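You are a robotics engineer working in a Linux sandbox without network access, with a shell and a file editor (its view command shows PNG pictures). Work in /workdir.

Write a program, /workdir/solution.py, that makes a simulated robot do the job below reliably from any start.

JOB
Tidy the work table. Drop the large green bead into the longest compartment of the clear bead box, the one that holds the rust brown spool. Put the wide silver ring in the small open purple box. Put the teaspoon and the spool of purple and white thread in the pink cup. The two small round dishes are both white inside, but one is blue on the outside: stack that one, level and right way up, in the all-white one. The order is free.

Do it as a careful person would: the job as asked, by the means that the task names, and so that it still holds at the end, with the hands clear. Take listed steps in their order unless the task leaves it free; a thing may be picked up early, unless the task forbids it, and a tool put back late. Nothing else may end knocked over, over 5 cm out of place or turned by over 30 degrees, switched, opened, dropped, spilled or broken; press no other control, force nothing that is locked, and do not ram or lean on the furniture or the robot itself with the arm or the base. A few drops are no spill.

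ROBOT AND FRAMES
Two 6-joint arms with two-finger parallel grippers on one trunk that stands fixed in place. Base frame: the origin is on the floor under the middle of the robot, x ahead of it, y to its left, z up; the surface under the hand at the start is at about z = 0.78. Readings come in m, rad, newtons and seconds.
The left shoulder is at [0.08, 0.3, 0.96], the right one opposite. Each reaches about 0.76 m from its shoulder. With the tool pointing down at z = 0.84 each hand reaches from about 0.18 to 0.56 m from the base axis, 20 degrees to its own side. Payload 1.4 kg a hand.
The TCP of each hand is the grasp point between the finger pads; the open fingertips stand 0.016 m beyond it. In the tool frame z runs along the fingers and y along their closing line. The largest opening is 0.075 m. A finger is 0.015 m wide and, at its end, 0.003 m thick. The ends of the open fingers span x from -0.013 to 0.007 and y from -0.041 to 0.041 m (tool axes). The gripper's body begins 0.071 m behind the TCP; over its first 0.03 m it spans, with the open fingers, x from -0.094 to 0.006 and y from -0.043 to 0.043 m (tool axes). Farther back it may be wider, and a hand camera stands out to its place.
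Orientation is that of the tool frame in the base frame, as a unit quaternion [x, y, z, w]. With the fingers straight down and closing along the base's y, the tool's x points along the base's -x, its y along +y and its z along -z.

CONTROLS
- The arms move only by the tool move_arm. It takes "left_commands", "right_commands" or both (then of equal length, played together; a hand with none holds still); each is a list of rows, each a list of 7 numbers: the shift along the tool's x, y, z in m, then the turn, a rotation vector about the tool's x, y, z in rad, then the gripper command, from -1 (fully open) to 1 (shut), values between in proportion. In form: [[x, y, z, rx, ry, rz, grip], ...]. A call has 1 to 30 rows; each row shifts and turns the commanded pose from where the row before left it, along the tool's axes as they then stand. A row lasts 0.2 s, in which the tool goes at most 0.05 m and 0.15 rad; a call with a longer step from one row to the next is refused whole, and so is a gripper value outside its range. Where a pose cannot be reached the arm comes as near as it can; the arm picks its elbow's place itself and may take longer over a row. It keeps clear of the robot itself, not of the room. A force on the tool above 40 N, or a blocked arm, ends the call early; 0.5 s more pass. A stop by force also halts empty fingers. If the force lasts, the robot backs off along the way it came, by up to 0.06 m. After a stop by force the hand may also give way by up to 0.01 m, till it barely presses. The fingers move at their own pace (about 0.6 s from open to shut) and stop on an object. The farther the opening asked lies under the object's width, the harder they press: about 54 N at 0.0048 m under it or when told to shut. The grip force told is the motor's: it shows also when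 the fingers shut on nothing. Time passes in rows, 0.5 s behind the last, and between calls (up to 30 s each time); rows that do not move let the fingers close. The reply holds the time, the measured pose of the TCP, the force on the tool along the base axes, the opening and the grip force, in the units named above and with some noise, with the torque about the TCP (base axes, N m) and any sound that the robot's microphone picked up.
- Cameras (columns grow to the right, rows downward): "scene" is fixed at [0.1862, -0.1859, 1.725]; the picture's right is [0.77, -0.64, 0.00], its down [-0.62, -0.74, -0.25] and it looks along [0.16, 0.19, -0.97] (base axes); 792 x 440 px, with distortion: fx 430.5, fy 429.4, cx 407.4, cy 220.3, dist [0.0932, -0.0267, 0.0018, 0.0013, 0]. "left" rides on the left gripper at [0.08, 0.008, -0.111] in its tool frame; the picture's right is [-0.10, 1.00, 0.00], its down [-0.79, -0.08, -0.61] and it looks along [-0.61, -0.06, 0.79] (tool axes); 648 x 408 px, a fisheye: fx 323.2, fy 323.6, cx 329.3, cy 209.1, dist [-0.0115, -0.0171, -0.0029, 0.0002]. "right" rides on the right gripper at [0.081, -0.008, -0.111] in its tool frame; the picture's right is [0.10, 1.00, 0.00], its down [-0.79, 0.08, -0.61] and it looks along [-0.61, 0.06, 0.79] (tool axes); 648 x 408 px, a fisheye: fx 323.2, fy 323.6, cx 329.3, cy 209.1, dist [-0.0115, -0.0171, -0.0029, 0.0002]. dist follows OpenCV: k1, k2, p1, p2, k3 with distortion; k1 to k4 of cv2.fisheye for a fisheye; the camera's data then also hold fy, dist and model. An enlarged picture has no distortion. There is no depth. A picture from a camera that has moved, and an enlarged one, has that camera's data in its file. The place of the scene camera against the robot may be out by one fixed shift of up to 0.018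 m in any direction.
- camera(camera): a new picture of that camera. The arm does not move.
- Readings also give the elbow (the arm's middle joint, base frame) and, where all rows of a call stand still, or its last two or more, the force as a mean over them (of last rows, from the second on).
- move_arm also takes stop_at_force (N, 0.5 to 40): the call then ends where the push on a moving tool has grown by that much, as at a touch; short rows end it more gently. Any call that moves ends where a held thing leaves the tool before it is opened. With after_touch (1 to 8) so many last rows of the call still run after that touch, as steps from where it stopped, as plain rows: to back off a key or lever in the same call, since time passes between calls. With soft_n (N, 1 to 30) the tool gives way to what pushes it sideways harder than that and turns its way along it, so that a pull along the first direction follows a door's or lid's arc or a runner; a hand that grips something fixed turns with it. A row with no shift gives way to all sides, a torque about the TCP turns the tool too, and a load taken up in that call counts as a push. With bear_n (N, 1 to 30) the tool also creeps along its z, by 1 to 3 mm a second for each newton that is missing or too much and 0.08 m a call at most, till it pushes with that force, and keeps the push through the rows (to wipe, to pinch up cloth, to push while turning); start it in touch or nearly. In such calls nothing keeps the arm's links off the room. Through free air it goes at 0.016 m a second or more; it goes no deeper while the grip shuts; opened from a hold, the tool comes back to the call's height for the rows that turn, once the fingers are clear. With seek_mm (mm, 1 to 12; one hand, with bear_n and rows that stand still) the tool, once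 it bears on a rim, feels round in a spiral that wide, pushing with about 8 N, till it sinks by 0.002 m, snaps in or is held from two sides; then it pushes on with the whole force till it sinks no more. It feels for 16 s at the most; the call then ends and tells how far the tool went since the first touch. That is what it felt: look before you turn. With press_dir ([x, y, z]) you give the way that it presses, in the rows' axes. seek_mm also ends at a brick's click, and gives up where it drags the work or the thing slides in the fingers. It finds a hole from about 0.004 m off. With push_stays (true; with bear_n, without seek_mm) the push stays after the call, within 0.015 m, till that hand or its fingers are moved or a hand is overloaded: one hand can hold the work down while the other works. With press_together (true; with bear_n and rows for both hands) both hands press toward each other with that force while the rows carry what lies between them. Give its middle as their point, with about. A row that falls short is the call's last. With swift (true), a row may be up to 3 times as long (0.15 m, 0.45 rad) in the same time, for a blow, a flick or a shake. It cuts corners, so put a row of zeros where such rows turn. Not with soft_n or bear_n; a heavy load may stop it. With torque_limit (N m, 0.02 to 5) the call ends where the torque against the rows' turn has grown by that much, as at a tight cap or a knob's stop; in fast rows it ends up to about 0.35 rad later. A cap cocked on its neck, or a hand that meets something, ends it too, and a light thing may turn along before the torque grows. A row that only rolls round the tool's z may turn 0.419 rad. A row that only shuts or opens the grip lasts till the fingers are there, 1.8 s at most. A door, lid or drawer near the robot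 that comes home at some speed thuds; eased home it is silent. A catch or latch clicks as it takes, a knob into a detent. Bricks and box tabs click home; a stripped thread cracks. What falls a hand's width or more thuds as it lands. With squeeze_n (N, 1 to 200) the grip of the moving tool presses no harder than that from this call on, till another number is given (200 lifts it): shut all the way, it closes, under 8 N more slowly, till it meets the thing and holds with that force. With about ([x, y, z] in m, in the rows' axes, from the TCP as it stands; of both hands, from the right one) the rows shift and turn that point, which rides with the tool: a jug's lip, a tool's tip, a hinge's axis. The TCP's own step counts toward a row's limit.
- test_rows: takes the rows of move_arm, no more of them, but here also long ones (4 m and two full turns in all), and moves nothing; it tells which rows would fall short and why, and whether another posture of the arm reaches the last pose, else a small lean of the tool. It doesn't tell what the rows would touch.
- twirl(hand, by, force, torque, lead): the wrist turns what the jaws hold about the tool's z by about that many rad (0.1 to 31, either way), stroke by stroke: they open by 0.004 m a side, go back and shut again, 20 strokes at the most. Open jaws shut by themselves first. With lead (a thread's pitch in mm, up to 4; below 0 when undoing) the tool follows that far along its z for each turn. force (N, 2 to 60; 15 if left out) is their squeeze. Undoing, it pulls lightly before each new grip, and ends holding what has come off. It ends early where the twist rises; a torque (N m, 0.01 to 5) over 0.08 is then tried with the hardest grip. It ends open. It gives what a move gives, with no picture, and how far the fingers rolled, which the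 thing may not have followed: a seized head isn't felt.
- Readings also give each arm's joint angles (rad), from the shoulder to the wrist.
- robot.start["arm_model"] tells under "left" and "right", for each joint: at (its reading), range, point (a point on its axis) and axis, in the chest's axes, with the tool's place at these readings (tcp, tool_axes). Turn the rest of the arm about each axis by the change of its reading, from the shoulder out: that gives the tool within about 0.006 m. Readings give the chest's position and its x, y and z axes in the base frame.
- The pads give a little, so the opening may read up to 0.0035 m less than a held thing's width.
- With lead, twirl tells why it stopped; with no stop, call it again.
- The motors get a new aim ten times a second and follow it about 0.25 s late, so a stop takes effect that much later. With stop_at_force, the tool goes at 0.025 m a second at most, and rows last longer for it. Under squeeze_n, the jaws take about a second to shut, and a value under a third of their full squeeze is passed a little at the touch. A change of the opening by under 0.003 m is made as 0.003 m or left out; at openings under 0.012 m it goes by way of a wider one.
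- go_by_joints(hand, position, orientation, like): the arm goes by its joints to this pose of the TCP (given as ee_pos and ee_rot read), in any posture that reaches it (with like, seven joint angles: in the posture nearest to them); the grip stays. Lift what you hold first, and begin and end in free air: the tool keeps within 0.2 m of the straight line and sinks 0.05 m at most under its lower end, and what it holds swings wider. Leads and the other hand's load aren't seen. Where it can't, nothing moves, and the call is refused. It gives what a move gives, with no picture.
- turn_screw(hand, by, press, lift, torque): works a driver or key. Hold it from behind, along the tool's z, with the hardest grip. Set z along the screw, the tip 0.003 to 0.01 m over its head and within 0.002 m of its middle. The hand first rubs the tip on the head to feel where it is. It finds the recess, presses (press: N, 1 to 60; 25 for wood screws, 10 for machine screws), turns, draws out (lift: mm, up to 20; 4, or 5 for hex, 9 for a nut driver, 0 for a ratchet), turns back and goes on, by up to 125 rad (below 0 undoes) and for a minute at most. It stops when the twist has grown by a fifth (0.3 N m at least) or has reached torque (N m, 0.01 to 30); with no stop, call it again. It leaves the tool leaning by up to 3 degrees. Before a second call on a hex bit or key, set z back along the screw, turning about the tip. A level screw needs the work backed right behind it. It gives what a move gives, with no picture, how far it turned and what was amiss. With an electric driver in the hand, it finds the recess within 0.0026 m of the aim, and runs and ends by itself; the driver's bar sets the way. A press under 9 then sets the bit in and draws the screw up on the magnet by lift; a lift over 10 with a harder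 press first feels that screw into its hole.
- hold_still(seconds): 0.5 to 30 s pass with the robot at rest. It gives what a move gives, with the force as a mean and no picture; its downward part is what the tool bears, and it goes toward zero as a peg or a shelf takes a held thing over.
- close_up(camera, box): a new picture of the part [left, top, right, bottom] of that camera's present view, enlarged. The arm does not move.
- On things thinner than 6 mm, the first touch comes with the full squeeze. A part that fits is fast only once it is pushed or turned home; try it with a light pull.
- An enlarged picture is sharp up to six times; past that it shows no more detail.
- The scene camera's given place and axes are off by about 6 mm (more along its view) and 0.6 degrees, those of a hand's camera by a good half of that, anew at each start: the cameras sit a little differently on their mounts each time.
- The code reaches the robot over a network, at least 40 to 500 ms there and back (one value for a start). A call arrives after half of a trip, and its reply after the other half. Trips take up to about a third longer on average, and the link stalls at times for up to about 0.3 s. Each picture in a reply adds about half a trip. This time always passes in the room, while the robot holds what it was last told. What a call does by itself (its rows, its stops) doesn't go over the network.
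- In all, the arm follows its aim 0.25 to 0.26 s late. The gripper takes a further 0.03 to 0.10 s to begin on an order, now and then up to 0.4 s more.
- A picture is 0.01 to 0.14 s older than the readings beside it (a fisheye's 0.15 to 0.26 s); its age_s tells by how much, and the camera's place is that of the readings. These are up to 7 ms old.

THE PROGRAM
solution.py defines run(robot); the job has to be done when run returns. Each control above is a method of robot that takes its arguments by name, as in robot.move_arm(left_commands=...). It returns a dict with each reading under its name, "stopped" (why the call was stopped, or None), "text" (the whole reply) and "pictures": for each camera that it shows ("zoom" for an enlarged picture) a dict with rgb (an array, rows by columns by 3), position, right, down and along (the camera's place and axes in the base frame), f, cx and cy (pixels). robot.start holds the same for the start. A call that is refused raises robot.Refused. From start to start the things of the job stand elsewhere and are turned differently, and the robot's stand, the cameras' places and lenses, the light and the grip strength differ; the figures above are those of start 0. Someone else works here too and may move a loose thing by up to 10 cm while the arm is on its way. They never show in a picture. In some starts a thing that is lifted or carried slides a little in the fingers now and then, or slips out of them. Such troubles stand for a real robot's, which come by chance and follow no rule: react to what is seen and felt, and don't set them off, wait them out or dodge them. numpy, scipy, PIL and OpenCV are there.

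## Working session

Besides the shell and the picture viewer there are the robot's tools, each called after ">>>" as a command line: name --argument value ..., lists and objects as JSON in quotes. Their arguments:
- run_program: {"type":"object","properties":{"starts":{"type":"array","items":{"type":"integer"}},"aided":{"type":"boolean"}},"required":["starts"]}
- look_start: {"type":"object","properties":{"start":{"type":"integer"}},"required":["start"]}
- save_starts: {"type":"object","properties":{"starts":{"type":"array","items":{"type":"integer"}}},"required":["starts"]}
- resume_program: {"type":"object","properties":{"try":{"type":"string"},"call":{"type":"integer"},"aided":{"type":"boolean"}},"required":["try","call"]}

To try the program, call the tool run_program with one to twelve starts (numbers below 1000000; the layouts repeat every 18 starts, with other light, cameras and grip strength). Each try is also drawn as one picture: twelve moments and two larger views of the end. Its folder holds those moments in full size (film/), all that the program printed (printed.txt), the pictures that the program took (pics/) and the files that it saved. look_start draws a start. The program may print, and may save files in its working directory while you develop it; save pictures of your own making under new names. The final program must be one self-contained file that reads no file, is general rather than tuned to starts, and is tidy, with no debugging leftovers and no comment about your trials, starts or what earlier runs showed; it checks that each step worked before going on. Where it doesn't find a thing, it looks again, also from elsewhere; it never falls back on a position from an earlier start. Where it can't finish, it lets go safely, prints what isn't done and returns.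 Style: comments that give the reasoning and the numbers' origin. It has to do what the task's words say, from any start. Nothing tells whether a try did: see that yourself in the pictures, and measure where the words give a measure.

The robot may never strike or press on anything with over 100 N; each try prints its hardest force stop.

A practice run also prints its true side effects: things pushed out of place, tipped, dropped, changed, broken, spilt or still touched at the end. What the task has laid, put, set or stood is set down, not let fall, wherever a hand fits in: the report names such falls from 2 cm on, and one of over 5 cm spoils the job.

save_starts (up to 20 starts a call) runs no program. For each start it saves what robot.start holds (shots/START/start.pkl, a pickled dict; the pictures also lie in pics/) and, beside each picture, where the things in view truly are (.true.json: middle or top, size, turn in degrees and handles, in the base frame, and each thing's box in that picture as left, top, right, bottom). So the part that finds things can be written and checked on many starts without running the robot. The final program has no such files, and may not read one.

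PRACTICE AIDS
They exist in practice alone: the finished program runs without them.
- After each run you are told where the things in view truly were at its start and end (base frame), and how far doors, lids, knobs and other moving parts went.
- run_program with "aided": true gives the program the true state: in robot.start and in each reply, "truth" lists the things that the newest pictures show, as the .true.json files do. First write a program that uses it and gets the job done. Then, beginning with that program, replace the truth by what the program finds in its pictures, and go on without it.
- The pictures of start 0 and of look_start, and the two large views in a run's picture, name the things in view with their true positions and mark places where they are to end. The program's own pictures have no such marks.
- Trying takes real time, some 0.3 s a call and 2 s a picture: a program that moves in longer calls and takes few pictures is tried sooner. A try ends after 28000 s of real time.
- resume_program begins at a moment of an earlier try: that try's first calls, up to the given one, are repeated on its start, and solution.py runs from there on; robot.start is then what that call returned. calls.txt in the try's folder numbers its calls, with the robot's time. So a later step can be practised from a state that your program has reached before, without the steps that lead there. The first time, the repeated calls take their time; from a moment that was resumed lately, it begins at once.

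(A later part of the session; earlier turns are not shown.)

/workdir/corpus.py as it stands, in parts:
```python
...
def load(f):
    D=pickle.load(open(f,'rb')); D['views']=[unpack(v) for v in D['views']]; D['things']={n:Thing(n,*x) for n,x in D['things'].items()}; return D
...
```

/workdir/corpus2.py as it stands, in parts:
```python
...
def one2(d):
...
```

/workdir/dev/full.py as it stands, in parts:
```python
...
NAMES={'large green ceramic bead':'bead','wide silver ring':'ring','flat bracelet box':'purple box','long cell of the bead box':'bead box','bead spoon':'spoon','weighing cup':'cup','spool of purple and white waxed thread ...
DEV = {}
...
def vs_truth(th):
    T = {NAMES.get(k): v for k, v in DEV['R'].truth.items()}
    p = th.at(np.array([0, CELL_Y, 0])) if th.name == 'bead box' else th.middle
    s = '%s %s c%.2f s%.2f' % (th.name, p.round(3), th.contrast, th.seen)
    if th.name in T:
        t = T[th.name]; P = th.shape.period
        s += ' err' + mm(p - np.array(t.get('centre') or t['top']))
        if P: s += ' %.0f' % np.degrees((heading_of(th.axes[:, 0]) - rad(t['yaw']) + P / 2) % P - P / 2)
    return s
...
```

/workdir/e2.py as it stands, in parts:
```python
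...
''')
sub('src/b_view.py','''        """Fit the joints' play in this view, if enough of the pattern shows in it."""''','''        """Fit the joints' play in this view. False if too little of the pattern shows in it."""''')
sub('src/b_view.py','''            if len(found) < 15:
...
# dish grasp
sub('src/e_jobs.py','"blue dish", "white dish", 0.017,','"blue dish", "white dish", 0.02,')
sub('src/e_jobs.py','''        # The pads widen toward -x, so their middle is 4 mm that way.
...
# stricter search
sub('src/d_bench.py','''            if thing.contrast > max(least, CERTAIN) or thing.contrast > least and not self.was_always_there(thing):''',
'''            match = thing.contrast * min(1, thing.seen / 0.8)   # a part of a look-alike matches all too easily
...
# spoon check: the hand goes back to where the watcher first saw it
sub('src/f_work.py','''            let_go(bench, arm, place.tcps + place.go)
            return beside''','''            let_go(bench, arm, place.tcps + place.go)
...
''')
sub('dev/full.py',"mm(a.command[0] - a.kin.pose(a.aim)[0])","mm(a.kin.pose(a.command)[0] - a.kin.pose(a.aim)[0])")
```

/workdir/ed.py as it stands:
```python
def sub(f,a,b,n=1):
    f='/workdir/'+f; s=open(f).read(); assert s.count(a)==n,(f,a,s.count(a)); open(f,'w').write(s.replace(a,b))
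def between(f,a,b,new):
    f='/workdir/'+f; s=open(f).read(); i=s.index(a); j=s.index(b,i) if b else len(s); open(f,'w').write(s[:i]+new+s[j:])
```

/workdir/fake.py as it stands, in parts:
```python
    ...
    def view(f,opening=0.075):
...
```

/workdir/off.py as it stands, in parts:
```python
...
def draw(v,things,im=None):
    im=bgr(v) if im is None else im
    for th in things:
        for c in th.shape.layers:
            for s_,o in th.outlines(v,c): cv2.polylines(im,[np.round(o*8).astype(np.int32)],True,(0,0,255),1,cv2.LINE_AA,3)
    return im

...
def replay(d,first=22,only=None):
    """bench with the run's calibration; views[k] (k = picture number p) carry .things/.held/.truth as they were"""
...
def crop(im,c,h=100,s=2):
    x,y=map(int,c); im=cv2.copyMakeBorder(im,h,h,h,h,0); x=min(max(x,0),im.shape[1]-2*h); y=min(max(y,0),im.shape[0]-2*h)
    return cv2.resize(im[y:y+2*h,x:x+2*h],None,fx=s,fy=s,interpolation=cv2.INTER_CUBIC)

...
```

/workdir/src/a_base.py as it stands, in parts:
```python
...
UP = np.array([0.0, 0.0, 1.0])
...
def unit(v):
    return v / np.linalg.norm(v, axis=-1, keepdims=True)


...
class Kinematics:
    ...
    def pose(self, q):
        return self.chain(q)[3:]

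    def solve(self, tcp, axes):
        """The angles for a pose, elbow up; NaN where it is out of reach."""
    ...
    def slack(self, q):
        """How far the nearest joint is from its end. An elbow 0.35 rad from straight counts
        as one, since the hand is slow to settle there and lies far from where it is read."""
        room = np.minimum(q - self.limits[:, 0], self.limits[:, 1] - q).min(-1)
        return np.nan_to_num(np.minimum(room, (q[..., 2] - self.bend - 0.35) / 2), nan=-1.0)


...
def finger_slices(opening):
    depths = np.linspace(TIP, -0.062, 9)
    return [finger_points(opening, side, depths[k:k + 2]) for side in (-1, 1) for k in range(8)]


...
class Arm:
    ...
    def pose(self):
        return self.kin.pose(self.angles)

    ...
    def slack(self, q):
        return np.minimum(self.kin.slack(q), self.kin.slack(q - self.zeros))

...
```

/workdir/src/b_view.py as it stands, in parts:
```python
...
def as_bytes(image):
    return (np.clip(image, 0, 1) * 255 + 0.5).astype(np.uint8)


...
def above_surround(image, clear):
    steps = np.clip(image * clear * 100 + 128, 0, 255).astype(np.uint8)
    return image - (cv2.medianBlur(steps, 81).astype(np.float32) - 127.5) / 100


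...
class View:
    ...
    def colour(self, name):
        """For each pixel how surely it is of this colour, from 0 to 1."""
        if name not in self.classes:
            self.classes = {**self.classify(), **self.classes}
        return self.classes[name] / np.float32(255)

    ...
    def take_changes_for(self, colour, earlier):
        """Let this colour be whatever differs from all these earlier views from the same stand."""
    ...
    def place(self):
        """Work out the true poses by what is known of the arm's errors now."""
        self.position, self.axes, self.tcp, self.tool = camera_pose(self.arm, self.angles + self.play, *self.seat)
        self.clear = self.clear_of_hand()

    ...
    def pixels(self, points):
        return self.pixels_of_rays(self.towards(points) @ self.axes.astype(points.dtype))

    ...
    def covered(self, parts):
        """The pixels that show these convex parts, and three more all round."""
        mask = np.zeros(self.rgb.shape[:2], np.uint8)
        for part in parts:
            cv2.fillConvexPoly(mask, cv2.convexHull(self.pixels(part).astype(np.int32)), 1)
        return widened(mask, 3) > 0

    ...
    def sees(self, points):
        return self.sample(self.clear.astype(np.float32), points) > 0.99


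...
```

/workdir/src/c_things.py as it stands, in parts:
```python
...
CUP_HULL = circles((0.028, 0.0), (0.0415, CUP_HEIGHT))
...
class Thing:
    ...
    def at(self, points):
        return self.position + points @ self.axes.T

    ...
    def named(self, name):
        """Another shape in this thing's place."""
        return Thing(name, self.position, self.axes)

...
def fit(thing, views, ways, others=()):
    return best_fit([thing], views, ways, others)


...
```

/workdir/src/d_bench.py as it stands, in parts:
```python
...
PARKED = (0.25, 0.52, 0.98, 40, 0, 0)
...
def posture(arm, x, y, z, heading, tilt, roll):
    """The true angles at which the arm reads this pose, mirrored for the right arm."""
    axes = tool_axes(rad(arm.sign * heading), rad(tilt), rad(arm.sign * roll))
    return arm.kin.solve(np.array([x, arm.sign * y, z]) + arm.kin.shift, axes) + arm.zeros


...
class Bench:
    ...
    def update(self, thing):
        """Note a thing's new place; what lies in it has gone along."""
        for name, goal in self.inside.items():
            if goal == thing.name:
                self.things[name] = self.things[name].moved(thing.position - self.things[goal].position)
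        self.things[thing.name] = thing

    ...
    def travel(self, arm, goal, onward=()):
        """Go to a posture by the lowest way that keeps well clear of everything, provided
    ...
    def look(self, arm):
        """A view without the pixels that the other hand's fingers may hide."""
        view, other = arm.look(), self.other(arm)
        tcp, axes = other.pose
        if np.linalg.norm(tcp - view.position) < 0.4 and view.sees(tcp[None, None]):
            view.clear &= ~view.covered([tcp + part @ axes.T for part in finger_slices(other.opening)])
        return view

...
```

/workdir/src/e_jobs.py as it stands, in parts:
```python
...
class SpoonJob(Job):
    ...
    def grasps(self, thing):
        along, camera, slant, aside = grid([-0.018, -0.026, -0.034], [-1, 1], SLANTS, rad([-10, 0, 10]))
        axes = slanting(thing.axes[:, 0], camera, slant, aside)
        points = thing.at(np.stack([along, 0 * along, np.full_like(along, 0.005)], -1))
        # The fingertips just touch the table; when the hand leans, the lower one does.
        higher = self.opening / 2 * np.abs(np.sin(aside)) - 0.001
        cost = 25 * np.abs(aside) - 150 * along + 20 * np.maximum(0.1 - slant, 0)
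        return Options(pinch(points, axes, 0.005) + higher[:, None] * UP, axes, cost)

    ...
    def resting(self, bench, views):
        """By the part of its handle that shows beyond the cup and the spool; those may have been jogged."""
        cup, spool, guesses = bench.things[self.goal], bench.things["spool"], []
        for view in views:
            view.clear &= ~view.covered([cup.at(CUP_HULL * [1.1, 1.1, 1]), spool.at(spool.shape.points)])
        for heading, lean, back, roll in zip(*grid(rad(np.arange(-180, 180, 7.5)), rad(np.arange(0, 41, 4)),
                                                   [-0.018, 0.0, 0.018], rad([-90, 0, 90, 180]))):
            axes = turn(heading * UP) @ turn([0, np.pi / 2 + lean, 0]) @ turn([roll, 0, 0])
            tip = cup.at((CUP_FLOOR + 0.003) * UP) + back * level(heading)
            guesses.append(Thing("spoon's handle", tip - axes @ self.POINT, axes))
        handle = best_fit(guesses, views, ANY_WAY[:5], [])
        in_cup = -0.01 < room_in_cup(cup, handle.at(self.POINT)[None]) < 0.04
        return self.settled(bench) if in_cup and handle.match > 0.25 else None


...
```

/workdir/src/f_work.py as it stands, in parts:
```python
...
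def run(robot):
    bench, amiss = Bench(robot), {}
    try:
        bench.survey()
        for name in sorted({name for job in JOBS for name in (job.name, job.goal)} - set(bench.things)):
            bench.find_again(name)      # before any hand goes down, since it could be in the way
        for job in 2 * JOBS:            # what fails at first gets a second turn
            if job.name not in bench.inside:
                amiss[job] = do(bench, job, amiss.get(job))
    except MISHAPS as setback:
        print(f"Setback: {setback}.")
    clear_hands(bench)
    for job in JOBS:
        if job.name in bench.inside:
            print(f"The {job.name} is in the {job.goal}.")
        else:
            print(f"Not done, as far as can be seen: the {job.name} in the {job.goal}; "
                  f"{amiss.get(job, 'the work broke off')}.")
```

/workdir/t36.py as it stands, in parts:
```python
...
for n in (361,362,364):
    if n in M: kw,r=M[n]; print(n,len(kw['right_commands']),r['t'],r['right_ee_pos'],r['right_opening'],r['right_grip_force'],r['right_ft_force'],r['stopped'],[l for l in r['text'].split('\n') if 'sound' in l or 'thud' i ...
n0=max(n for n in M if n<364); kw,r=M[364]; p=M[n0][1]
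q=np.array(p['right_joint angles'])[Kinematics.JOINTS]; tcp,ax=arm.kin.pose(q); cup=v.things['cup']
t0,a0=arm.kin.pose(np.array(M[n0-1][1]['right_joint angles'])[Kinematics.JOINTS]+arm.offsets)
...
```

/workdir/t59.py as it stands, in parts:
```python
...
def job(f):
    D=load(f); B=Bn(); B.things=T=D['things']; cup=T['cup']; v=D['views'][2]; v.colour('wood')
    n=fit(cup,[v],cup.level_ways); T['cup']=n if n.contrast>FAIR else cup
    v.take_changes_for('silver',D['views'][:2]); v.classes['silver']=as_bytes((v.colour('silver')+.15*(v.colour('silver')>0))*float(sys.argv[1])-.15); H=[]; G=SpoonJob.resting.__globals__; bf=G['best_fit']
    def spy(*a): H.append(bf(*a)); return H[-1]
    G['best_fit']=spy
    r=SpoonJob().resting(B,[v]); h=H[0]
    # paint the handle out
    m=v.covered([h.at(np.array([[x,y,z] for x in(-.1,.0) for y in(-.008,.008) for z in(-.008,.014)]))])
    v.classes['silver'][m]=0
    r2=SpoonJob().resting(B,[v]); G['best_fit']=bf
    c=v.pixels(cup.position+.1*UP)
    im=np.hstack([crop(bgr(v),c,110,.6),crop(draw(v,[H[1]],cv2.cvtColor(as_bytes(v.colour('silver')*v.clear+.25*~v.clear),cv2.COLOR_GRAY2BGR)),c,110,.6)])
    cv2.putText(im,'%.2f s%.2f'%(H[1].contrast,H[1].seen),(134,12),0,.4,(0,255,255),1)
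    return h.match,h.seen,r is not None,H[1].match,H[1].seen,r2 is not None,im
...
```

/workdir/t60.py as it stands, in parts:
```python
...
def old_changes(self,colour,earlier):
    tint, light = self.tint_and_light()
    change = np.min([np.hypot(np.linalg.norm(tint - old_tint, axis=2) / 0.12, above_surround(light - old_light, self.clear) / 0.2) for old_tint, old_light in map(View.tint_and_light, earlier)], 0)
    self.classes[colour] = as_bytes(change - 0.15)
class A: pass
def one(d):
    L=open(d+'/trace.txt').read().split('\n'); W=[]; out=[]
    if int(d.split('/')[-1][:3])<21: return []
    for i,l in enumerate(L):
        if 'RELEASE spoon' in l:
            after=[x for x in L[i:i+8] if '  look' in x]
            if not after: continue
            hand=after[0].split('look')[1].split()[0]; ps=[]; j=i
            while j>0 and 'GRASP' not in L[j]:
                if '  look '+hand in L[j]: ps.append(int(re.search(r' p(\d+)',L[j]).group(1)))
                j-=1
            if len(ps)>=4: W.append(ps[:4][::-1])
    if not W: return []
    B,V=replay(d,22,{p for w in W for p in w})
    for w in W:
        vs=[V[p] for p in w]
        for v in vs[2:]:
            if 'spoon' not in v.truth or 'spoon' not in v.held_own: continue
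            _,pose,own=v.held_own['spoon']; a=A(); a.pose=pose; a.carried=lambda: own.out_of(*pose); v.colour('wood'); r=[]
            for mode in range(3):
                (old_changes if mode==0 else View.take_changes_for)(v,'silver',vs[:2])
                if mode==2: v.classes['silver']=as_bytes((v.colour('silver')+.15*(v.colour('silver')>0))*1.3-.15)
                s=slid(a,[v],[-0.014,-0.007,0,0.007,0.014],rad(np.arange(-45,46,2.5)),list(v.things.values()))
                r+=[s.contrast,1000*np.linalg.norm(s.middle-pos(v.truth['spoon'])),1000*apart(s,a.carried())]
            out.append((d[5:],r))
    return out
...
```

View /tmp/s1.png

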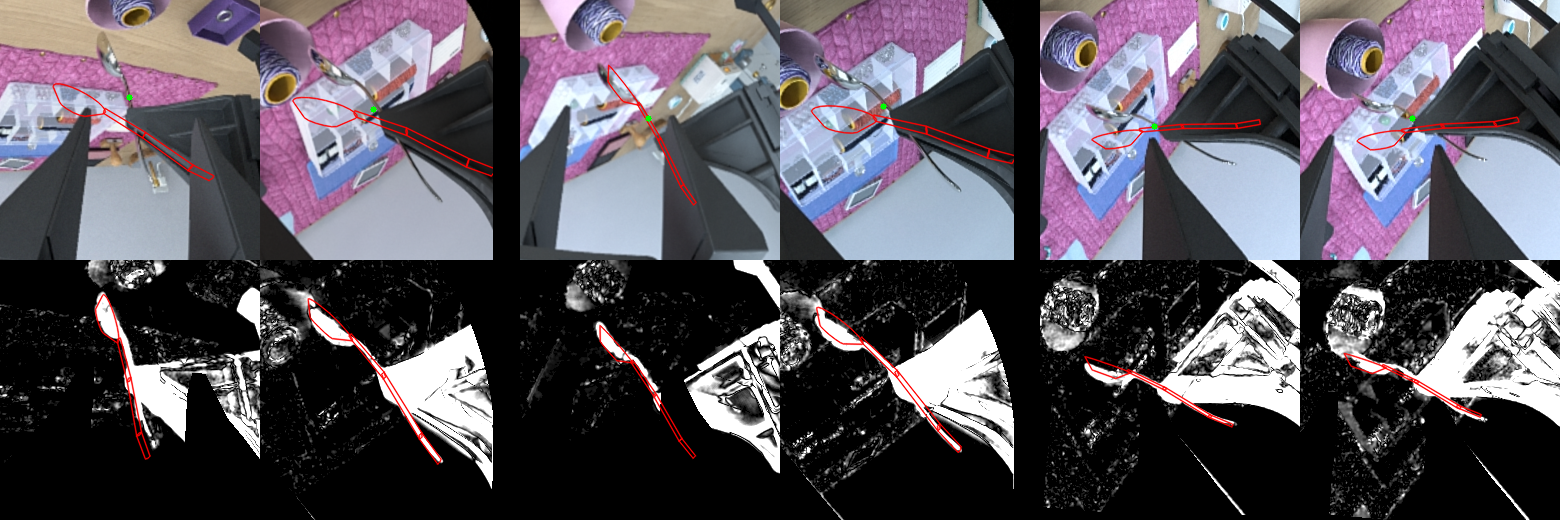

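```bash
cd /workdir; python3 - <<'EOF'
from ed import *
sub('src/d_bench.py',"""        if np.linalg.norm(tcp - view.position) < 0.4 and view.sees(tcp[None, None]):
""","""        if np.linalg.norm(tcp - view.position) < 0.4 and unit(tcp - view.position) @ view.axes[:, 2] > 0.5:
""")
sub('src/b_view.py',"""/ 0.12,
                            above_surround(light - old_light, self.clear) / 0.2)""","""/ 0.09,
                            above_surround(light - old_light, self.clear) / 0.15)""")
sub('src/e_jobs.py',"handle.match > 0.25","handle.match > 0.3")
sub('src/e_jobs.py',"""        # The fingertips just touch the table; when the hand leans, the lower one does.
        higher = self.opening / 2 * np.abs(np.sin(aside)) - 0.001""","""        # The handle is thin and low, so the fingertips are aimed 2 mm into the table, by which the arm may be out;
        # when the hand leans, the lower one is.
        higher = self.opening / 2 * np.abs(np.sin(aside)) - 0.002""")
s=open('t60.py').read()
s=s.replace("v.colour('wood'); r=[]","v.clear&=~v.covered([pose[0]+part@pose[1].T for part in finger_slices(.006)]); v.colour('wood'); r=[]").replace("*1.3-.15","/1.33-.15")
open('t60.py','w').write(s)
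EOF
python3 t60.py; python3 t59.py 1 | cut -c1-200
```

```text
96
[[ 0.56  0.57  0.44  0.53  0.84  0.29  0.    0.64  0.6 ]
 [ 0.66  1.67  0.74  0.65  1.76  0.55  0.44  1.32  0.84]
 [ 0.73  2.61  1.8   0.75  2.63  1.95  0.55  2.56  2.04]
 [ 0.77  3.49  3.56  0.79  3.37  3.46  0.57  3.6   3.49]
 [ 0.82  4.73  5.66  0.84  4.56  5.72  0.6   4.76  5.8 ]
 [ 0.88  6.64 11.18  0.9   6.5  11.22  0.65  7.51 11.99]
 [ 0.93 11.03 19.08  0.95 11.58 19.59  0.67 21.85 54.62]]
021_start10 [ 0.57  6.12 19.08  0.57  6.37 19.59  0.36  7.69 18.01]
021_start12 [0.77 2.37 3.39 0.79 2.59 2.97 0.57 4.39 2.04]
021_start12 [0.77 2.75 0.52 0.76 3.28 0.75 0.55 1.03 2.62]
022_start15 [ 0.7   6.05  8.91  0.74  6.17  8.63  0.   21.85 54.62]
022_start16 [ 0.56  6.74 11.09  0.53  6.85 11.53  0.4   6.21 10.87]
022_start9 [0.79 3.83 6.76 0.77 4.17 6.41 0.59 9.06 5.06]
028_start71 [0.71 2.93 0.63 0.78 2.49 0.29 0.55 0.64 2.06]
036_start146 [ 0.77  3.06  3.91  0.83  3.18  4.26  0.6  12.54 13.46]
036_start164 [0.86 4.73 3.51 0.87 4.17 3.71 0.62 6.75 4.78]
040_start313 [0.72 2.58 5.65 0.71 2.24 5.55 0.39 6.52 8.04]
pos 57 59 0.03/0.05 0.26/0.43 0.30/1.00 0.36/0.62 0.39/0.54 0.40/0.60 0.42/0.82 0.47/0.72 0.52/0.71 0.54/0.58
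neg 6 0.57/0.72 0.53/0.60 0.44/0.87 0.35/0.59 0.31/0.44 0.31/0.42 0.25/0.51 0.17/0.39 0.15/0.39 0.14/0.30 0.11/0.30 0.10/0.14 0.09/0.27 0.08/0.19 0.08/0.18 0.07/0.16 0.06/0.18 0.06/0.23 0.06/0.09 0.03
```

```bash
cd /workdir; python3 - <<'EOF'
from ed import *
sub('src/f_work.py','''print(f"Not done, as far as can be seen: the {job.name} in the {job.goal}; "
                  f"{amiss.get(job, 'the work broke off')}.")''','''reason = amiss.get(job, "the work broke off")
            print(f"Not done, or not seen to be: the {job.name} in the {job.goal}; {reason}.")''')
sub('dev/full.py',"T = {NAMES.get(k): v for k, v in DEV['R'].truth.items()}","T = {NAMES.get(k): v for k, v in DEV['R'].truth.items()}")
EOF
./build.sh dev/full.py; awk 'length>120' src/[a-f]_*.py; cat tv.sh
```

```text
2309 solution.py
#!/bin/bash
f=runs/$1/trace.txt
[ -f $f ] || f=$(ls runs/$1*/trace.txt | head -1)
sed -n "/${2:-GRASP}/,/${3:-zzzz}/p" $f | grep -v -E "  adv|  look|  opening . \\(0.0[0-7][0-9]|${X:-zzzz}" | cut -c1-${W:-170}
```

>>> run_program --starts '[314,313,7,17]' --aided true

```text
start 314: the program ran to its end; ended at 643 s after 370 calls; force stops 0; side effects: none; picture: runs/042_start314/film.png
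truly, at the start (base frame, m): large green ceramic bead middle [0.456, 0.15, 0.787], turned -104.0 degrees; long cell of the bead box top [0.71, 0.05, 0.786], turned -90.0 degrees; wide silver ring middle [0.449, 0.286, 0.783], turned 88.0 degrees; flat bracelet box middle [0.366, 0.165, 0.793], turned -30.0 degrees; bead spoon middle [0.454, -0.008, 0.787], turned -157.0 degrees; weighing cup middle [0.455, -0.184, 0.818], turned -174.0 degrees; spool of purple and white waxed thread middle [0.318, -0.095, 0.799], turned -86.0 degrees; dish for finished pieces middle [0.708, -0.235, 0.814], turned -90.0 degrees; trinket dish middle [0.452, -0.351, 0.792], turned 107.0 degrees; bead scale tare button middle [0.604, -0.29, 0.803], slid to -0.0 (shut 0.0, open 0.002); start key of the ultrasonic cleaner middle [0.633, -0.44, 0.831], slid to -0.0 (shut 0.0, open 0.002); bead scale middle [0.69, -0.235, 0.793], turned -90.0 degrees; silver flower link middle [0.659, 0.149, 0.789], turned -114.0 degrees; start key of the UV lamp middle [0.665, 0.475, 0.869], slid to -0.0 (shut 0.0, open 0.002); silver flower link middle [0.658, 0.135, 0.787], turned -48.0 degrees; silver flower link middle [0.672, 0.156, 0.788], turned -42.0 degrees
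truly, at the end (base frame, m): large green ceramic bead middle [0.701, -0.055, 0.795], turned -87.0 degrees; long cell of the bead box top [0.71, 0.05, 0.786], turned -90.0 degrees; wide silver ring middle [0.366, 0.168, 0.786], turned 58.0 degrees; flat bracelet box middle [0.366, 0.165, 0.793], turned -30.0 degrees; bead spoon middle [0.433, -0.172, 0.853], turned 142.0 degrees; weighing cup middle [0.448, -0.179, 0.818], turned -176.0 degrees; spool of purple and white waxed thread middle [0.454, -0.18, 0.829], turned -38.0 degrees; dish for finished pieces middle [0.454, -0.351, 0.803], turned -112.0 degrees; trinket dish middle [0.449, -0.35, 0.792], turned 108.0 degrees; brass bangle middle [0.43, 0.65, 0.784], turned -90.0 degrees; lid middle [0.615, -0.59, 0.874], turned -90.0 degrees; jar of wooden beads middle [0.615, -0.59, 0.829], turned -90.0 degrees; lid middle [0.615, -0.685, 0.874], turned -90.0 degrees; mould of pink resin gel middle [0.605, 0.65, 0.788], turned -90.0 degrees; start key of the ultrasonic cleaner middle [0.633, -0.44, 0.831], slid to -0.0 (shut 0.0, open 0.002); start key of the UV lamp middle [0.665, 0.475, 0.869], slid to -0.0 (shut 0.0, open 0.002)
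truly, parts that move: bead scale tare button slides from 0 (shut) to 2 (open) mm: -0 at the start, -0 to -0 on the way, -0 at the end; start key of the ultrasonic cleaner slides from 0 (shut) to 2 (open) mm: -0 at the start, -0 to -0 on the way, -0 at the end; start key of the UV lamp slides from 0 (shut) to 2 (open) mm: -0 at the start, -0 to -0 on the way, -0 at the end; lid of the ultrasonic cleaner turns from 0 (shut) to 102 (open) degrees: -0 at the start, -0 to -0 on the way, -0 at the end; tray of the UV lamp slides from 0 (shut) to 92 (open) mm: 0 at the start, 0 to 0 on the way, 0 at the end
Setback with the spoon: it is not seen to rest in the cup.
The bead is in the bead box.
The ring is in the purple box.
The blue dish is in the white dish.
The spool is in the cup.
Not done, or not seen to be: the spoon in the cup; it is nowhere to be seen.
calls 370 cpu 95

start 313: the program ran to its end; ended at 427 s after 271 calls; force stops 0; side effects: none; picture: runs/042_start313/film.png
truly, at the start (base frame, m): large green ceramic bead middle [0.592, 0.144, 0.787], turned 160.0 degrees; long cell of the bead box top [0.76, 0.2, 0.786], turned -90.0 degrees; wide silver ring middle [0.515, 0.29, 0.783], turned 28.0 degrees; flat bracelet box middle [0.5, 0.206, 0.793], turned 108.0 degrees; bead spoon middle [0.364, 0.226, 0.787], turned 94.0 degrees; weighing cup middle [0.423, 0.039, 0.818], turned 104.0 degrees; spool of purple and white waxed thread middle [0.537, -0.048, 0.799], turned -37.0 degrees; dish for finished pieces middle [0.758, -0.085, 0.814], turned -90.0 degrees; trinket dish middle [0.497, -0.232, 0.792], turned 66.0 degrees; start key of the ultrasonic cleaner middle [0.683, -0.29, 0.831], slid to -0.0 (shut 0.0, open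 0.002); lid middle [0.665, -0.44, 0.874], turned -90.0 degrees; jar of wooden beads middle [0.665, -0.44, 0.829], turned -90.0 degrees; bead scale tare button middle [0.654, -0.14, 0.803], slid to -0.0 (shut 0.0, open 0.002); silver flower link middle [0.709, 0.299, 0.789], turned -114.0 degrees; silver flower link middle [0.719, 0.295, 0.788], turned -70.0 degrees; silver flower link middle [0.722, 0.306, 0.788], turned -42.0 degrees
truly, at the end (base frame, m): large green ceramic bead middle [0.757, 0.151, 0.793], turned 177.0 degrees; long cell of the bead box top [0.76, 0.2, 0.786], turned -90.0 degrees; wide silver ring middle [0.501, 0.204, 0.786], turned -153.0 degrees; flat bracelet box middle [0.5, 0.206, 0.793], turned 108.0 degrees; bead spoon middle [0.418, 0.006, 0.852], turned 88.0 degrees; weighing cup middle [0.422, 0.038, 0.818], turned 106.0 degrees; spool of purple and white waxed thread middle [0.424, 0.041, 0.829], turned 93.0 degrees; dish for finished pieces middle [0.501, -0.231, 0.803], turned -100.0 degrees; trinket dish middle [0.497, -0.232, 0.792], turned 66.0 degrees; lid middle [0.665, -0.535, 0.874], turned -90.0 degrees; lid middle [0.665, -0.44, 0.874], turned -90.0 degrees; jar of turquoise glass beads middle [0.665, -0.535, 0.829], turned -90.0 degrees; jar of wooden beads middle [0.665, -0.44, 0.829], turned -90.0 degrees
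truly, parts that move: start key of the ultrasonic cleaner slides from 0 (shut) to 2 (open) mm: -0 at the start, -0 to -0 on the way, -0 at the end; bead scale tare button slides from 0 (shut) to 2 (open) mm: -0 at the start, -0 to -0 on the way, -0 at the end; lid of the ultrasonic cleaner turns from 0 (shut) to 102 (open) degrees: -0 at the start, -0 to -0 on the way, -0 at the end
Setback with the blue dish: it is not seen to rest in the white dish.
The bead is in the bead box.
The ring is in the purple box.
The blue dish is in the white dish.
The spool is in the cup.
The spoon is in the cup.
calls 271 cpu 67

start 7: the program ran to its end; ended at 475 s after 281 calls; force stops 0; side effects: none; picture: runs/042_start7/film.png
truly, at the start (base frame, m): large green ceramic bead middle [0.592, 0.144, 0.787], turned 160.0 degrees; long cell of the bead box top [0.76, 0.2, 0.786], turned -90.0 degrees; wide silver ring middle [0.515, 0.29, 0.783], turned 28.0 degrees; flat bracelet box middle [0.5, 0.206, 0.793], turned 108.0 degrees; bead spoon middle [0.364, 0.226, 0.787], turned 94.0 degrees; weighing cup middle [0.423, 0.039, 0.818], turned 104.0 degrees; spool of purple and white waxed thread middle [0.537, -0.048, 0.799], turned -37.0 degrees; dish for finished pieces middle [0.758, -0.085, 0.814], turned -90.0 degrees; trinket dish middle [0.497, -0.232, 0.792], turned 66.0 degrees; start key of the ultrasonic cleaner middle [0.683, -0.29, 0.831], slid to -0.0 (shut 0.0, open 0.002); lid middle [0.665, -0.44, 0.874], turned -90.0 degrees; jar of wooden beads middle [0.665, -0.44, 0.829], turned -90.0 degrees; bead scale tare button middle [0.654, -0.14, 0.803], slid to -0.0 (shut 0.0, open 0.002); silver flower link middle [0.709, 0.299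, 0.789], turned -114.0 degrees; silver flower link middle [0.708, 0.285, 0.787], turned -48.0 degrees; silver flower link middle [0.711, 0.307, 0.787], turned -10.0 degrees
truly, at the end (base frame, m): large green ceramic bead middle [0.761, 0.098, 0.793], turned 128.0 degrees; long cell of the bead box top [0.76, 0.2, 0.786], turned -90.0 degrees; wide silver ring middle [0.501, 0.205, 0.786], turned -162.0 degrees; flat bracelet box middle [0.5, 0.206, 0.793], turned 108.0 degrees; bead spoon middle [0.422, 0.01, 0.853], turned 113.0 degrees; weighing cup middle [0.423, 0.039, 0.818], turned 104.0 degrees; spool of purple and white waxed thread middle [0.425, 0.042, 0.829], turned 103.0 degrees; dish for finished pieces middle [0.501, -0.234, 0.803], turned -98.0 degrees; trinket dish middle [0.496, -0.232, 0.792], turned 66.0 degrees; brass bangle middle [0.48, 0.8, 0.784], turned -90.0 degrees; lid middle [0.665, -0.535, 0.874], turned -90.0 degrees; lid middle [0.665, -0.44, 0.874], turned -90.0 degrees; jar of turquoise glass beads middle [0.665, -0.535, 0.829], turned -90.0 degrees; jar of wooden beads middle [0.665, -0.44, 0.829], turned -90.0 degrees
truly, parts that move: start key of the ultrasonic cleaner slides from 0 (shut) to 2 (open) mm: -0 at the start, -0 to -0 on the way, -0 at the end; bead scale tare button slides from 0 (shut) to 2 (open) mm: -0 at the start, -0 to -0 on the way, -0 at the end; lid of the ultrasonic cleaner turns from 0 (shut) to 102 (open) degrees: -0 at the start, -0 to -0 on the way, -0 at the end
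Setback with the blue dish: it is not seen to rest in the white dish.
The bead is in the bead box.
The ring is in the purple box.
The blue dish is in the white dish.
The spool is in the cup.
The spoon is in the cup.
calls 281 cpu 67

start 17: the program ran to its end; ended at 467 s after 261 calls; force stops 0; side effects: none; picture: runs/042_start17/film.png
truly, at the start (base frame, m): large green ceramic bead middle [0.557, 0.214, 0.787], turned 175.0 degrees; long cell of the bead box top [0.76, 0.1, 0.786], turned -90.0 degrees; wide silver ring middle [0.508, 0.235, 0.783], turned 111.0 degrees; flat bracelet box middle [0.405, 0.16, 0.793], turned 103.0 degrees; bead spoon middle [0.419, 0.067, 0.787], turned 180.0 degrees; weighing cup middle [0.461, -0.023, 0.818], turned -165.0 degrees; spool of purple and white waxed thread middle [0.459, -0.134, 0.799], turned 87.0 degrees; dish for finished pieces middle [0.758, -0.185, 0.814], turned -90.0 degrees; trinket dish middle [0.474, -0.33, 0.792], turned 62.0 degrees; bead scale tare button middle [0.654, -0.24, 0.803], slid to -0.0 (shut 0.0, open 0.002); start key of the ultrasonic cleaner middle [0.683, -0.39, 0.831], slid to -0.0 (shut 0.0, open 0.002); silver flower link middle [0.709, 0.199, 0.789], turned -114.0 degrees; silver flower link middle [0.711, 0.207, 0.787], turned -10.0 degrees; silver flower link middle [0.708, 0.185, 0.787], turned -48.0 degrees; silver flower link middle [0.722, 0.206, 0.788], turned -42.0 degrees; silver flower link middle [0.719, 0.195, 0.788], turned -70.0 degrees
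truly, at the end (base frame, m): large green ceramic bead middle [0.749, 0.074, 0.793], turned -102.0 degrees; long cell of the bead box top [0.76, 0.1, 0.786], turned -90.0 degrees; wide silver ring middle [0.404, 0.164, 0.786], turned 141.0 degrees; flat bracelet box middle [0.405, 0.16, 0.793], turned 103.0 degrees; bead spoon middle [0.487, -0.038, 0.853], turned 135.0 degrees; weighing cup middle [0.461, -0.023, 0.818], turned -165.0 degrees; spool of purple and white waxed thread middle [0.458, -0.021, 0.829], turned 101.0 degrees; dish for finished pieces middle [0.477, -0.332, 0.803], turned -143.0 degrees; trinket dish middle [0.473, -0.329, 0.792], turned 64.0 degrees; brass bangle middle [0.48, 0.7, 0.784], turned -90.0 degrees; lid middle [0.665, -0.54, 0.874], turned -90.0 degrees; lid middle [0.665, -0.635, 0.874], turned -90.0 degrees; jar of wooden beads middle [0.665, -0.54, 0.829], turned -90.0 degrees
truly, parts that move: bead scale tare button slides from 0 (shut) to 2 (open) mm: -0 at the start, -0 to -0 on the way, -0 at the end; start key of the ultrasonic cleaner slides from 0 (shut) to 2 (open) mm: -0 at the start, -0 to -0 on the way, -0 at the end; lid of the ultrasonic cleaner turns from 0 (shut) to 102 (open) degrees: -0 at the start, -0 to -0 on the way, -0 at the end; start key of the UV lamp slides from 0 (shut) to 2 (open) mm: -0 at the start, -0 to -0 on the way, -0 at the end
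The bead is in the bead box.
The ring is in the purple box.
The blue dish is in the white dish.
The spool is in the cup.
The spoon is in the cup.
calls 261 cpu 65
```

```bash
cd /workdir; grep -A22 "RELEASE spoon" runs/042_start314/trace.txt | cut -c1-180; echo; grep -B3 -A28 "RELEASE blue" runs/042_start7/trace.txt | cut -c1-220; rm /tmp/corp/watch_042* 2>/dev/null; python3 - <<'EOF'
from corpus2 import *
for d in glob.glob('runs/042_*'): one2(d)
ims=[]
for f in sorted(glob.glob('/tmp/corp/watch_042*')):
    D=load(f); v=D['views'][2]; v.colour('wood'); v.take_changes_for('silver',D['views'][:2]); T=D['things']
    ims.append(np.vstack([draw(v,[T['cup'],T['spool']]),cv2.cvtColor(as_bytes(v.colour('silver')*v.clear),cv2.COLOR_GRAY2BGR)])); print(f)
cv2.imwrite('/tmp/s1.png',cv2.resize(np.hstack(ims),None,fx=.7,fy=.7,interpolation=cv2.INTER_AREA))
EOF
```

```text
257 p69 453.8 RELEASE spoon [ 0.445 -0.18   0.868] c0.00 s0.00 err(3.0 -2.5 2.9) 4 low0.802 tilt 74
258 p69 455.4   opening l (0.015799999999999998,) 0.0161 0.1 [ 0.4434 -0.1792  0.9022]
261 p70 460.3   look r (-0.6 -0.7 -0.3)
261 p70 460.3 follow_up True cup [ 0.45  -0.183  0.817] c0.95 s0.53 err(1.7 -4.3 -0.5)
261 p70 460.3 DONE spoon False standing spoon [ 0.456 -0.188  0.887] c0.00 s0.00
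268 p71 477.3   look l (1.4 1.8 -1.9)
271 p72 482.1   look r (1.2 -2.1 -0.9)
271 p72 482.1 cup fallen? False
271 p72 482.1 find_again spoon
278 p73 496.7   look l (1.8 1.9 -1.9)
281 p74 501.6   look r (1.1 -1.9 -1.3)
284 p75 505.4   look r (-0.5 -1.5 -0.2)
289 p76 514.2   look l (-0.3 -0.0 0.3)
292 p77 518.3   look l (-1.1 0.5 0.4)
295 p78 521.6   look l (0.3 1.3 -0.6)
298 p79 526.1   look l (1.1 -0.7 -0.4)
301 p80 530.5   look l (0.2 0.3 -0.6)
306 p81 539.6   look r (0.2 -0.5 -0.2)
309 p82 543.8   look r (-0.4 -0.6 0.4)
312 p83 547.1   look r (0.2 -0.4 -0.7)
315 p84 551.6   look r (-0.7 0.4 0.4)
318 p85 556.1   look r (0.4 -0.2 -0.7)
318 p85 556.1 found False standing spoon [ 0.456 -0.188  0.887] c0.00 s0.00

155 p42 277.4   adv r (0.7 0.6 0.7) lead (7.8 1.9 9.3) z0.8421 F [-3. -2. -2.]
156 p42 279.1   adv r (-0.3 -0.6 0.3) lead (5.1 1.6 6.0) z0.8275 F [1. 0. 2.]
159 p42 282.7   adv r (-2.1 -0.2 -3.1) lead (5.1 0.8 11.2) z0.8209 F [ 2. -1. -4.]
160 p43 282.7 RELEASE blue dish [ 0.498 -0.232  0.822] c0.00 s0.00 err(-4.5 1.6 13.9) low0.797 tilt 1
161 p43 284.2   opening r (0.0202,) 0.0203 0.3 [ 0.4409 -0.2244  0.8256]
162 p43 286.1 NO WAY right [ 0.509 -0.283  0.895] h19 t38 camz+112
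162 p43 286.1 NO WAY right [ 0.526 -0.276  0.895] h40 t38 camz+112
162 p43 286.1 NO WAY right [ 0.539 -0.263  0.895] h59 t38 camz+112
162 p43 286.1 NO WAY right [ 0.477 -0.25   0.965] h60 t12 camz+123
162 p43 286.1 NO WAY right [ 0.503 -0.207  0.905] h0 t38 camz+63
162 p43 286.1 NO WAY right [ 0.511 -0.211  0.905] h-19 t38 camz+63
162 p43 286.1 NO WAY right [ 0.494 -0.206  0.905] h20 t38 camz+63
162 p43 286.1 NO WAY right [ 0.507 -0.173  0.891] h0 t25 camz+71
162 p43 286.1 NO WAY right [ 0.527 -0.18   0.891] h-20 t24 camz+71
162 p43 286.1 NO WAY right [ 0.486 -0.172  0.891] h20 t24 camz+71
162 p43 286.1 NO WAY right [ 0.485 -0.208  0.905] h40 t37 camz+63
162 p43 286.1 NO WAY right [ 0.543 -0.194  0.891] h-40 t24 camz+71
162 p43 286.1 DONE blue dish False blue dish [ 0.499 -0.232  0.827] c0.00 s0.00 err(-2.0 1.7 24.1)
162 p43 286.1 NO WAY right [ 0.248 -0.508  0.983] h135 t3 camz+116
162 p43 286.1 NO WAY right [ 0.248 -0.508  0.983] h135 t3 camz+116
165 p43 294.7 find_again blue dish
168 p44 299.4   look r (-0.4 -0.5 -0.3)
171 p45 303.4   look r (-0.1 -2.1 -1.8)
171 p45 303.4 found True blue dish [ 0.499 -0.235  0.815] c0.75 s1.00 err(-1.6 -0.8 12.0)
174 p46 307.2   look r (-0.9 0.1 -1.2)
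177 p47 311.8   look r (-1.1 0.6 -0.5)
177 p47 311.8 DONE blue dish True blue dish [ 0.5   -0.235  0.815] c0.89 s0.00 err(-1.5 -0.9 11.8)
179 p47 316.2 GRASP spool -20 right [ 0.506 -0.028  0.806] h-10 t22 camz+76 cpu1
180 p47 318.8   opening r (0.056,) 0.0562 0.1 [ 0.2499 -0.5091  0.9805]
183 p48 323.2   look r (-1.4 -1.1 -0.7)
183 p48 323.2 follow_up True spool [ 0.535 -0.048  0.799] c0.85 s1.00 err(-1.7 -0.1 0.0) 0
184 p48 326.6   adv r (-0.6 1.5 -0.2) lead (-0.4 -3.1 -8.9) z0.8420 F [-1. -0.  2.]
/tmp/corp/watch_042_start17_0.pkl
/tmp/corp/watch_042_start313_0.pkl
/tmp/corp/watch_042_start314_0.pkl
/tmp/corp/watch_042_start7_0.pkl
```

View /tmp/s1.png

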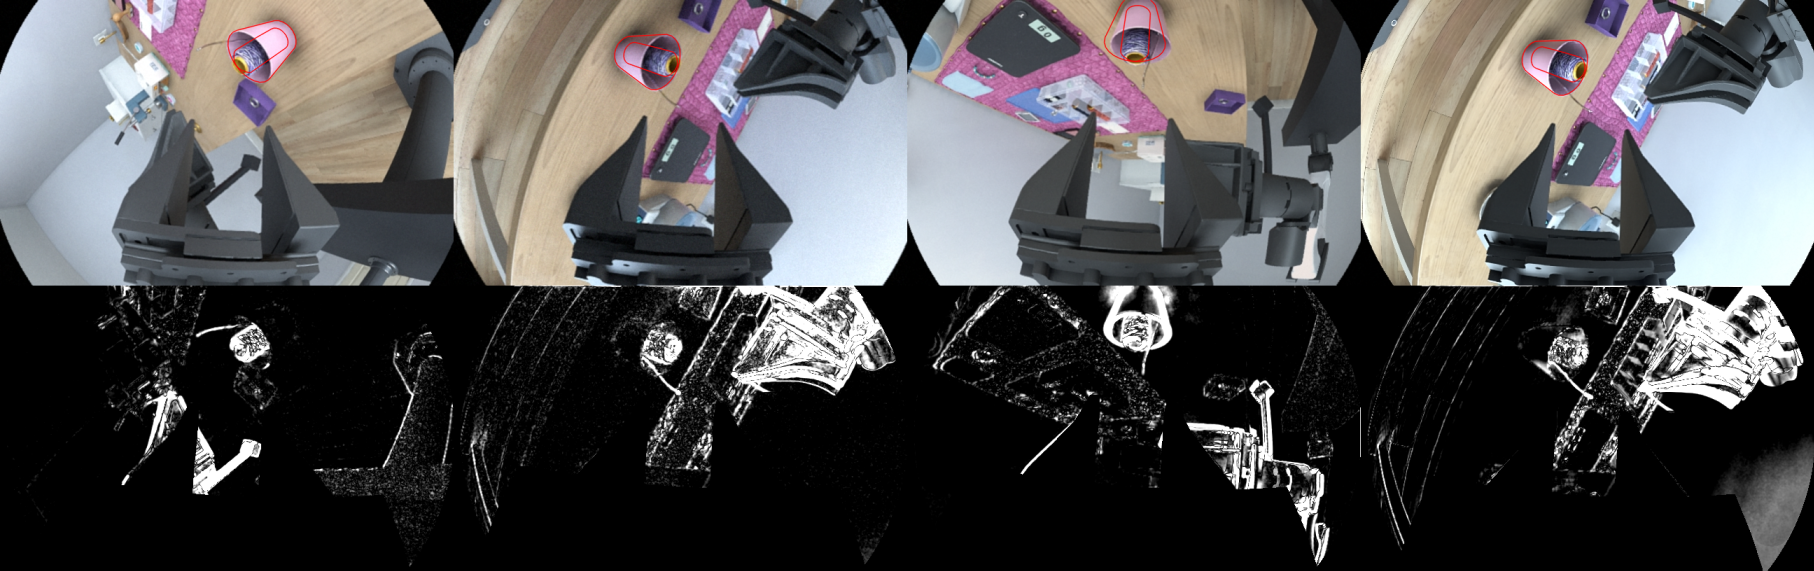

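```bash
cd /workdir; python3 - <<'EOF'
from ed import *
sub('src/e_jobs.py','''        """By the part of its handle that shows beyond the cup and the spool; those may have been jogged."""
        cup, spool, guesses = bench.things[self.goal], bench.things["spool"], []
        for view in views:
            view.clear &= ~view.covered([cup.at(CUP_HULL * [1.1, 1.1, 1]), spool.at(spool.shape.points)])
''','''        """By the part of its handle that shows beyond the spool and the cup. If it has jogged
        the cup, that is a change both where it now stands and where the spoon was let go."""
        cup, spool, guesses = bench.things[self.goal], bench.things["spool"], []
        cups = [place.at(CUP_HULL * [1.1, 1.1, 1]) for place in (cup, bench.things[self.name])]
        for view in views:
            view.clear &= ~view.covered([*cups, spool.at(spool.shape.points)])
''')
sub('t59.py',"    n=fit(cup","    T['spoon']=cup.named('standing spoon'); n=fit(cup")
s=open('t59.py').read()
s=s.replace("    c=v.pixels(cup","    if not r: print(f,h.contrast,h.seen); cv2.imwrite('/tmp/f_%s.png'%f.split('/')[-1][:-4],np.hstack([crop(draw(v,[h]),v.pixels(cup.position+.1*UP),110,1.5),crop(cv2.cvtColor(as_bytes(c0*v.clear+.25*~v.clear),cv2.COLOR_GRAY2BGR),v.pixels(cup.position+.1*UP),110,1.5)]))\n    c=v.pixels(cup").replace("    # paint the handle out","    c0=v.colour('silver')")
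open('t59.py','w').write(s)
EOF
rm -f /tmp/f_watch*; python3 t59.py 1 | cut -c1-200; python3 -c "
import cv2,glob,numpy as np
cv2.imwrite('/tmp/s1.png',np.hstack([cv2.imread(f) for f in sorted(glob.glob('/tmp/f_watch*'))]))"
cat > t62.py <<'EOF'
from off import *
import re
for d in sorted(glob.glob('runs/0[34]*/trace.txt')):
    L=open(d).read().split('\n'); d=d[:-10]
    for i,l in enumerate(L):
        if 'RELEASE blue' in l and any('NO WAY' in x for x in L[i:i+4]): print(d,sum('NO WAY' in x for x in L[i:i+14]))
d='runs/042_start7'
B,V=replay(d,22,{42,43}); v=V[43]; B.things=dict(v.things); arm=B.arms[1]; B.arms[0].readings.update(v.readings); B.things['blue dish']=v.held['blue dish']
for a in B.arms: a.aim=a.read_angles
tcp,axes=arm.pose; print(tcp,axes.round(2))
arm.allows=lambda p:True; arm.follow=lambda *a:None
sf=B.shortfall
for back,up in((.04,0),(.05,0),(.06,0),(.07,0),(.05,.01)):
    q=arm.kin.solve(tcp-back*axes[:,2]+up*UP,axes); arm.aim=q-arm.zeros; arm.readings['right_joint angles']=np.insert(arm.aim,2,0); arm.readings['right_opening']=.02; arm.shunned=[]
    S=[]; B.shortfall=lambda a,p:(S.append(sf(a,p)),S[-1])[1]
    print(back,up,arm.slack(q).round(2),B.travel(arm,posture(arm,*PARKED)),np.round(S,3))
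EOF
python3 t62.py
```

```text
/tmp/corp/watch_018_start7_0.pkl 0.3917814722365438 0.060594044625759125
/tmp/corp/watch_022_start17_0.pkl 0.49091385363903883 0.43081432580947876
/tmp/corp/watch_042_start314_0.pkl 0.3673382363994198 0.42093831300735474
pos 60 63 0.03/0.06 0.19/0.42 0.26/0.43 0.30/1.00 0.34/0.57 0.39/0.55 0.41/0.60 0.42/0.82 0.46/0.70 0.48/0.89
neg 6 0.57/0.73 0.53/0.60 0.44/0.86 0.37/0.55 0.35/0.56 0.31/0.44 0.31/0.42 0.25/0.51 0.17/0.40 0.15/0.39 0.14/0.28 0.12/0.43 0.10/0.13 0.08/0.19 0.08/0.18 0.07/0.22 0.07/0.13 0.05/0.15 0.05/0.10 0.05
runs/040_start313 12
runs/042_start313 12
runs/042_start7 12
[ 0.43830035 -0.22510075  0.81971924] [[ 0.14  0.61  0.78]
 [ 0.99 -0.06 -0.13]
 [-0.03  0.79 -0.61]]
0.04 0 0.19 True [0.032 0.013 0.013 0.013 0.013 0.013 0.013 0.013 0.013]
0.05 0 0.18 True [0.031 0.009 0.002 0.006 0.002 0.002 0.002 0.002 0.003]
0.06 0 0.17 True [0.029 0.007 0.    0.002 0.    0.    0.    0.    0.   ]
0.07 0 0.15 True [0.027 0.003 0.    0.    0.    0.    0.    0.    0.   ]
0.05 0.01 0.18 True [0.03  0.006 0.    0.002 0.    0.    0.    0.    0.   ]
```

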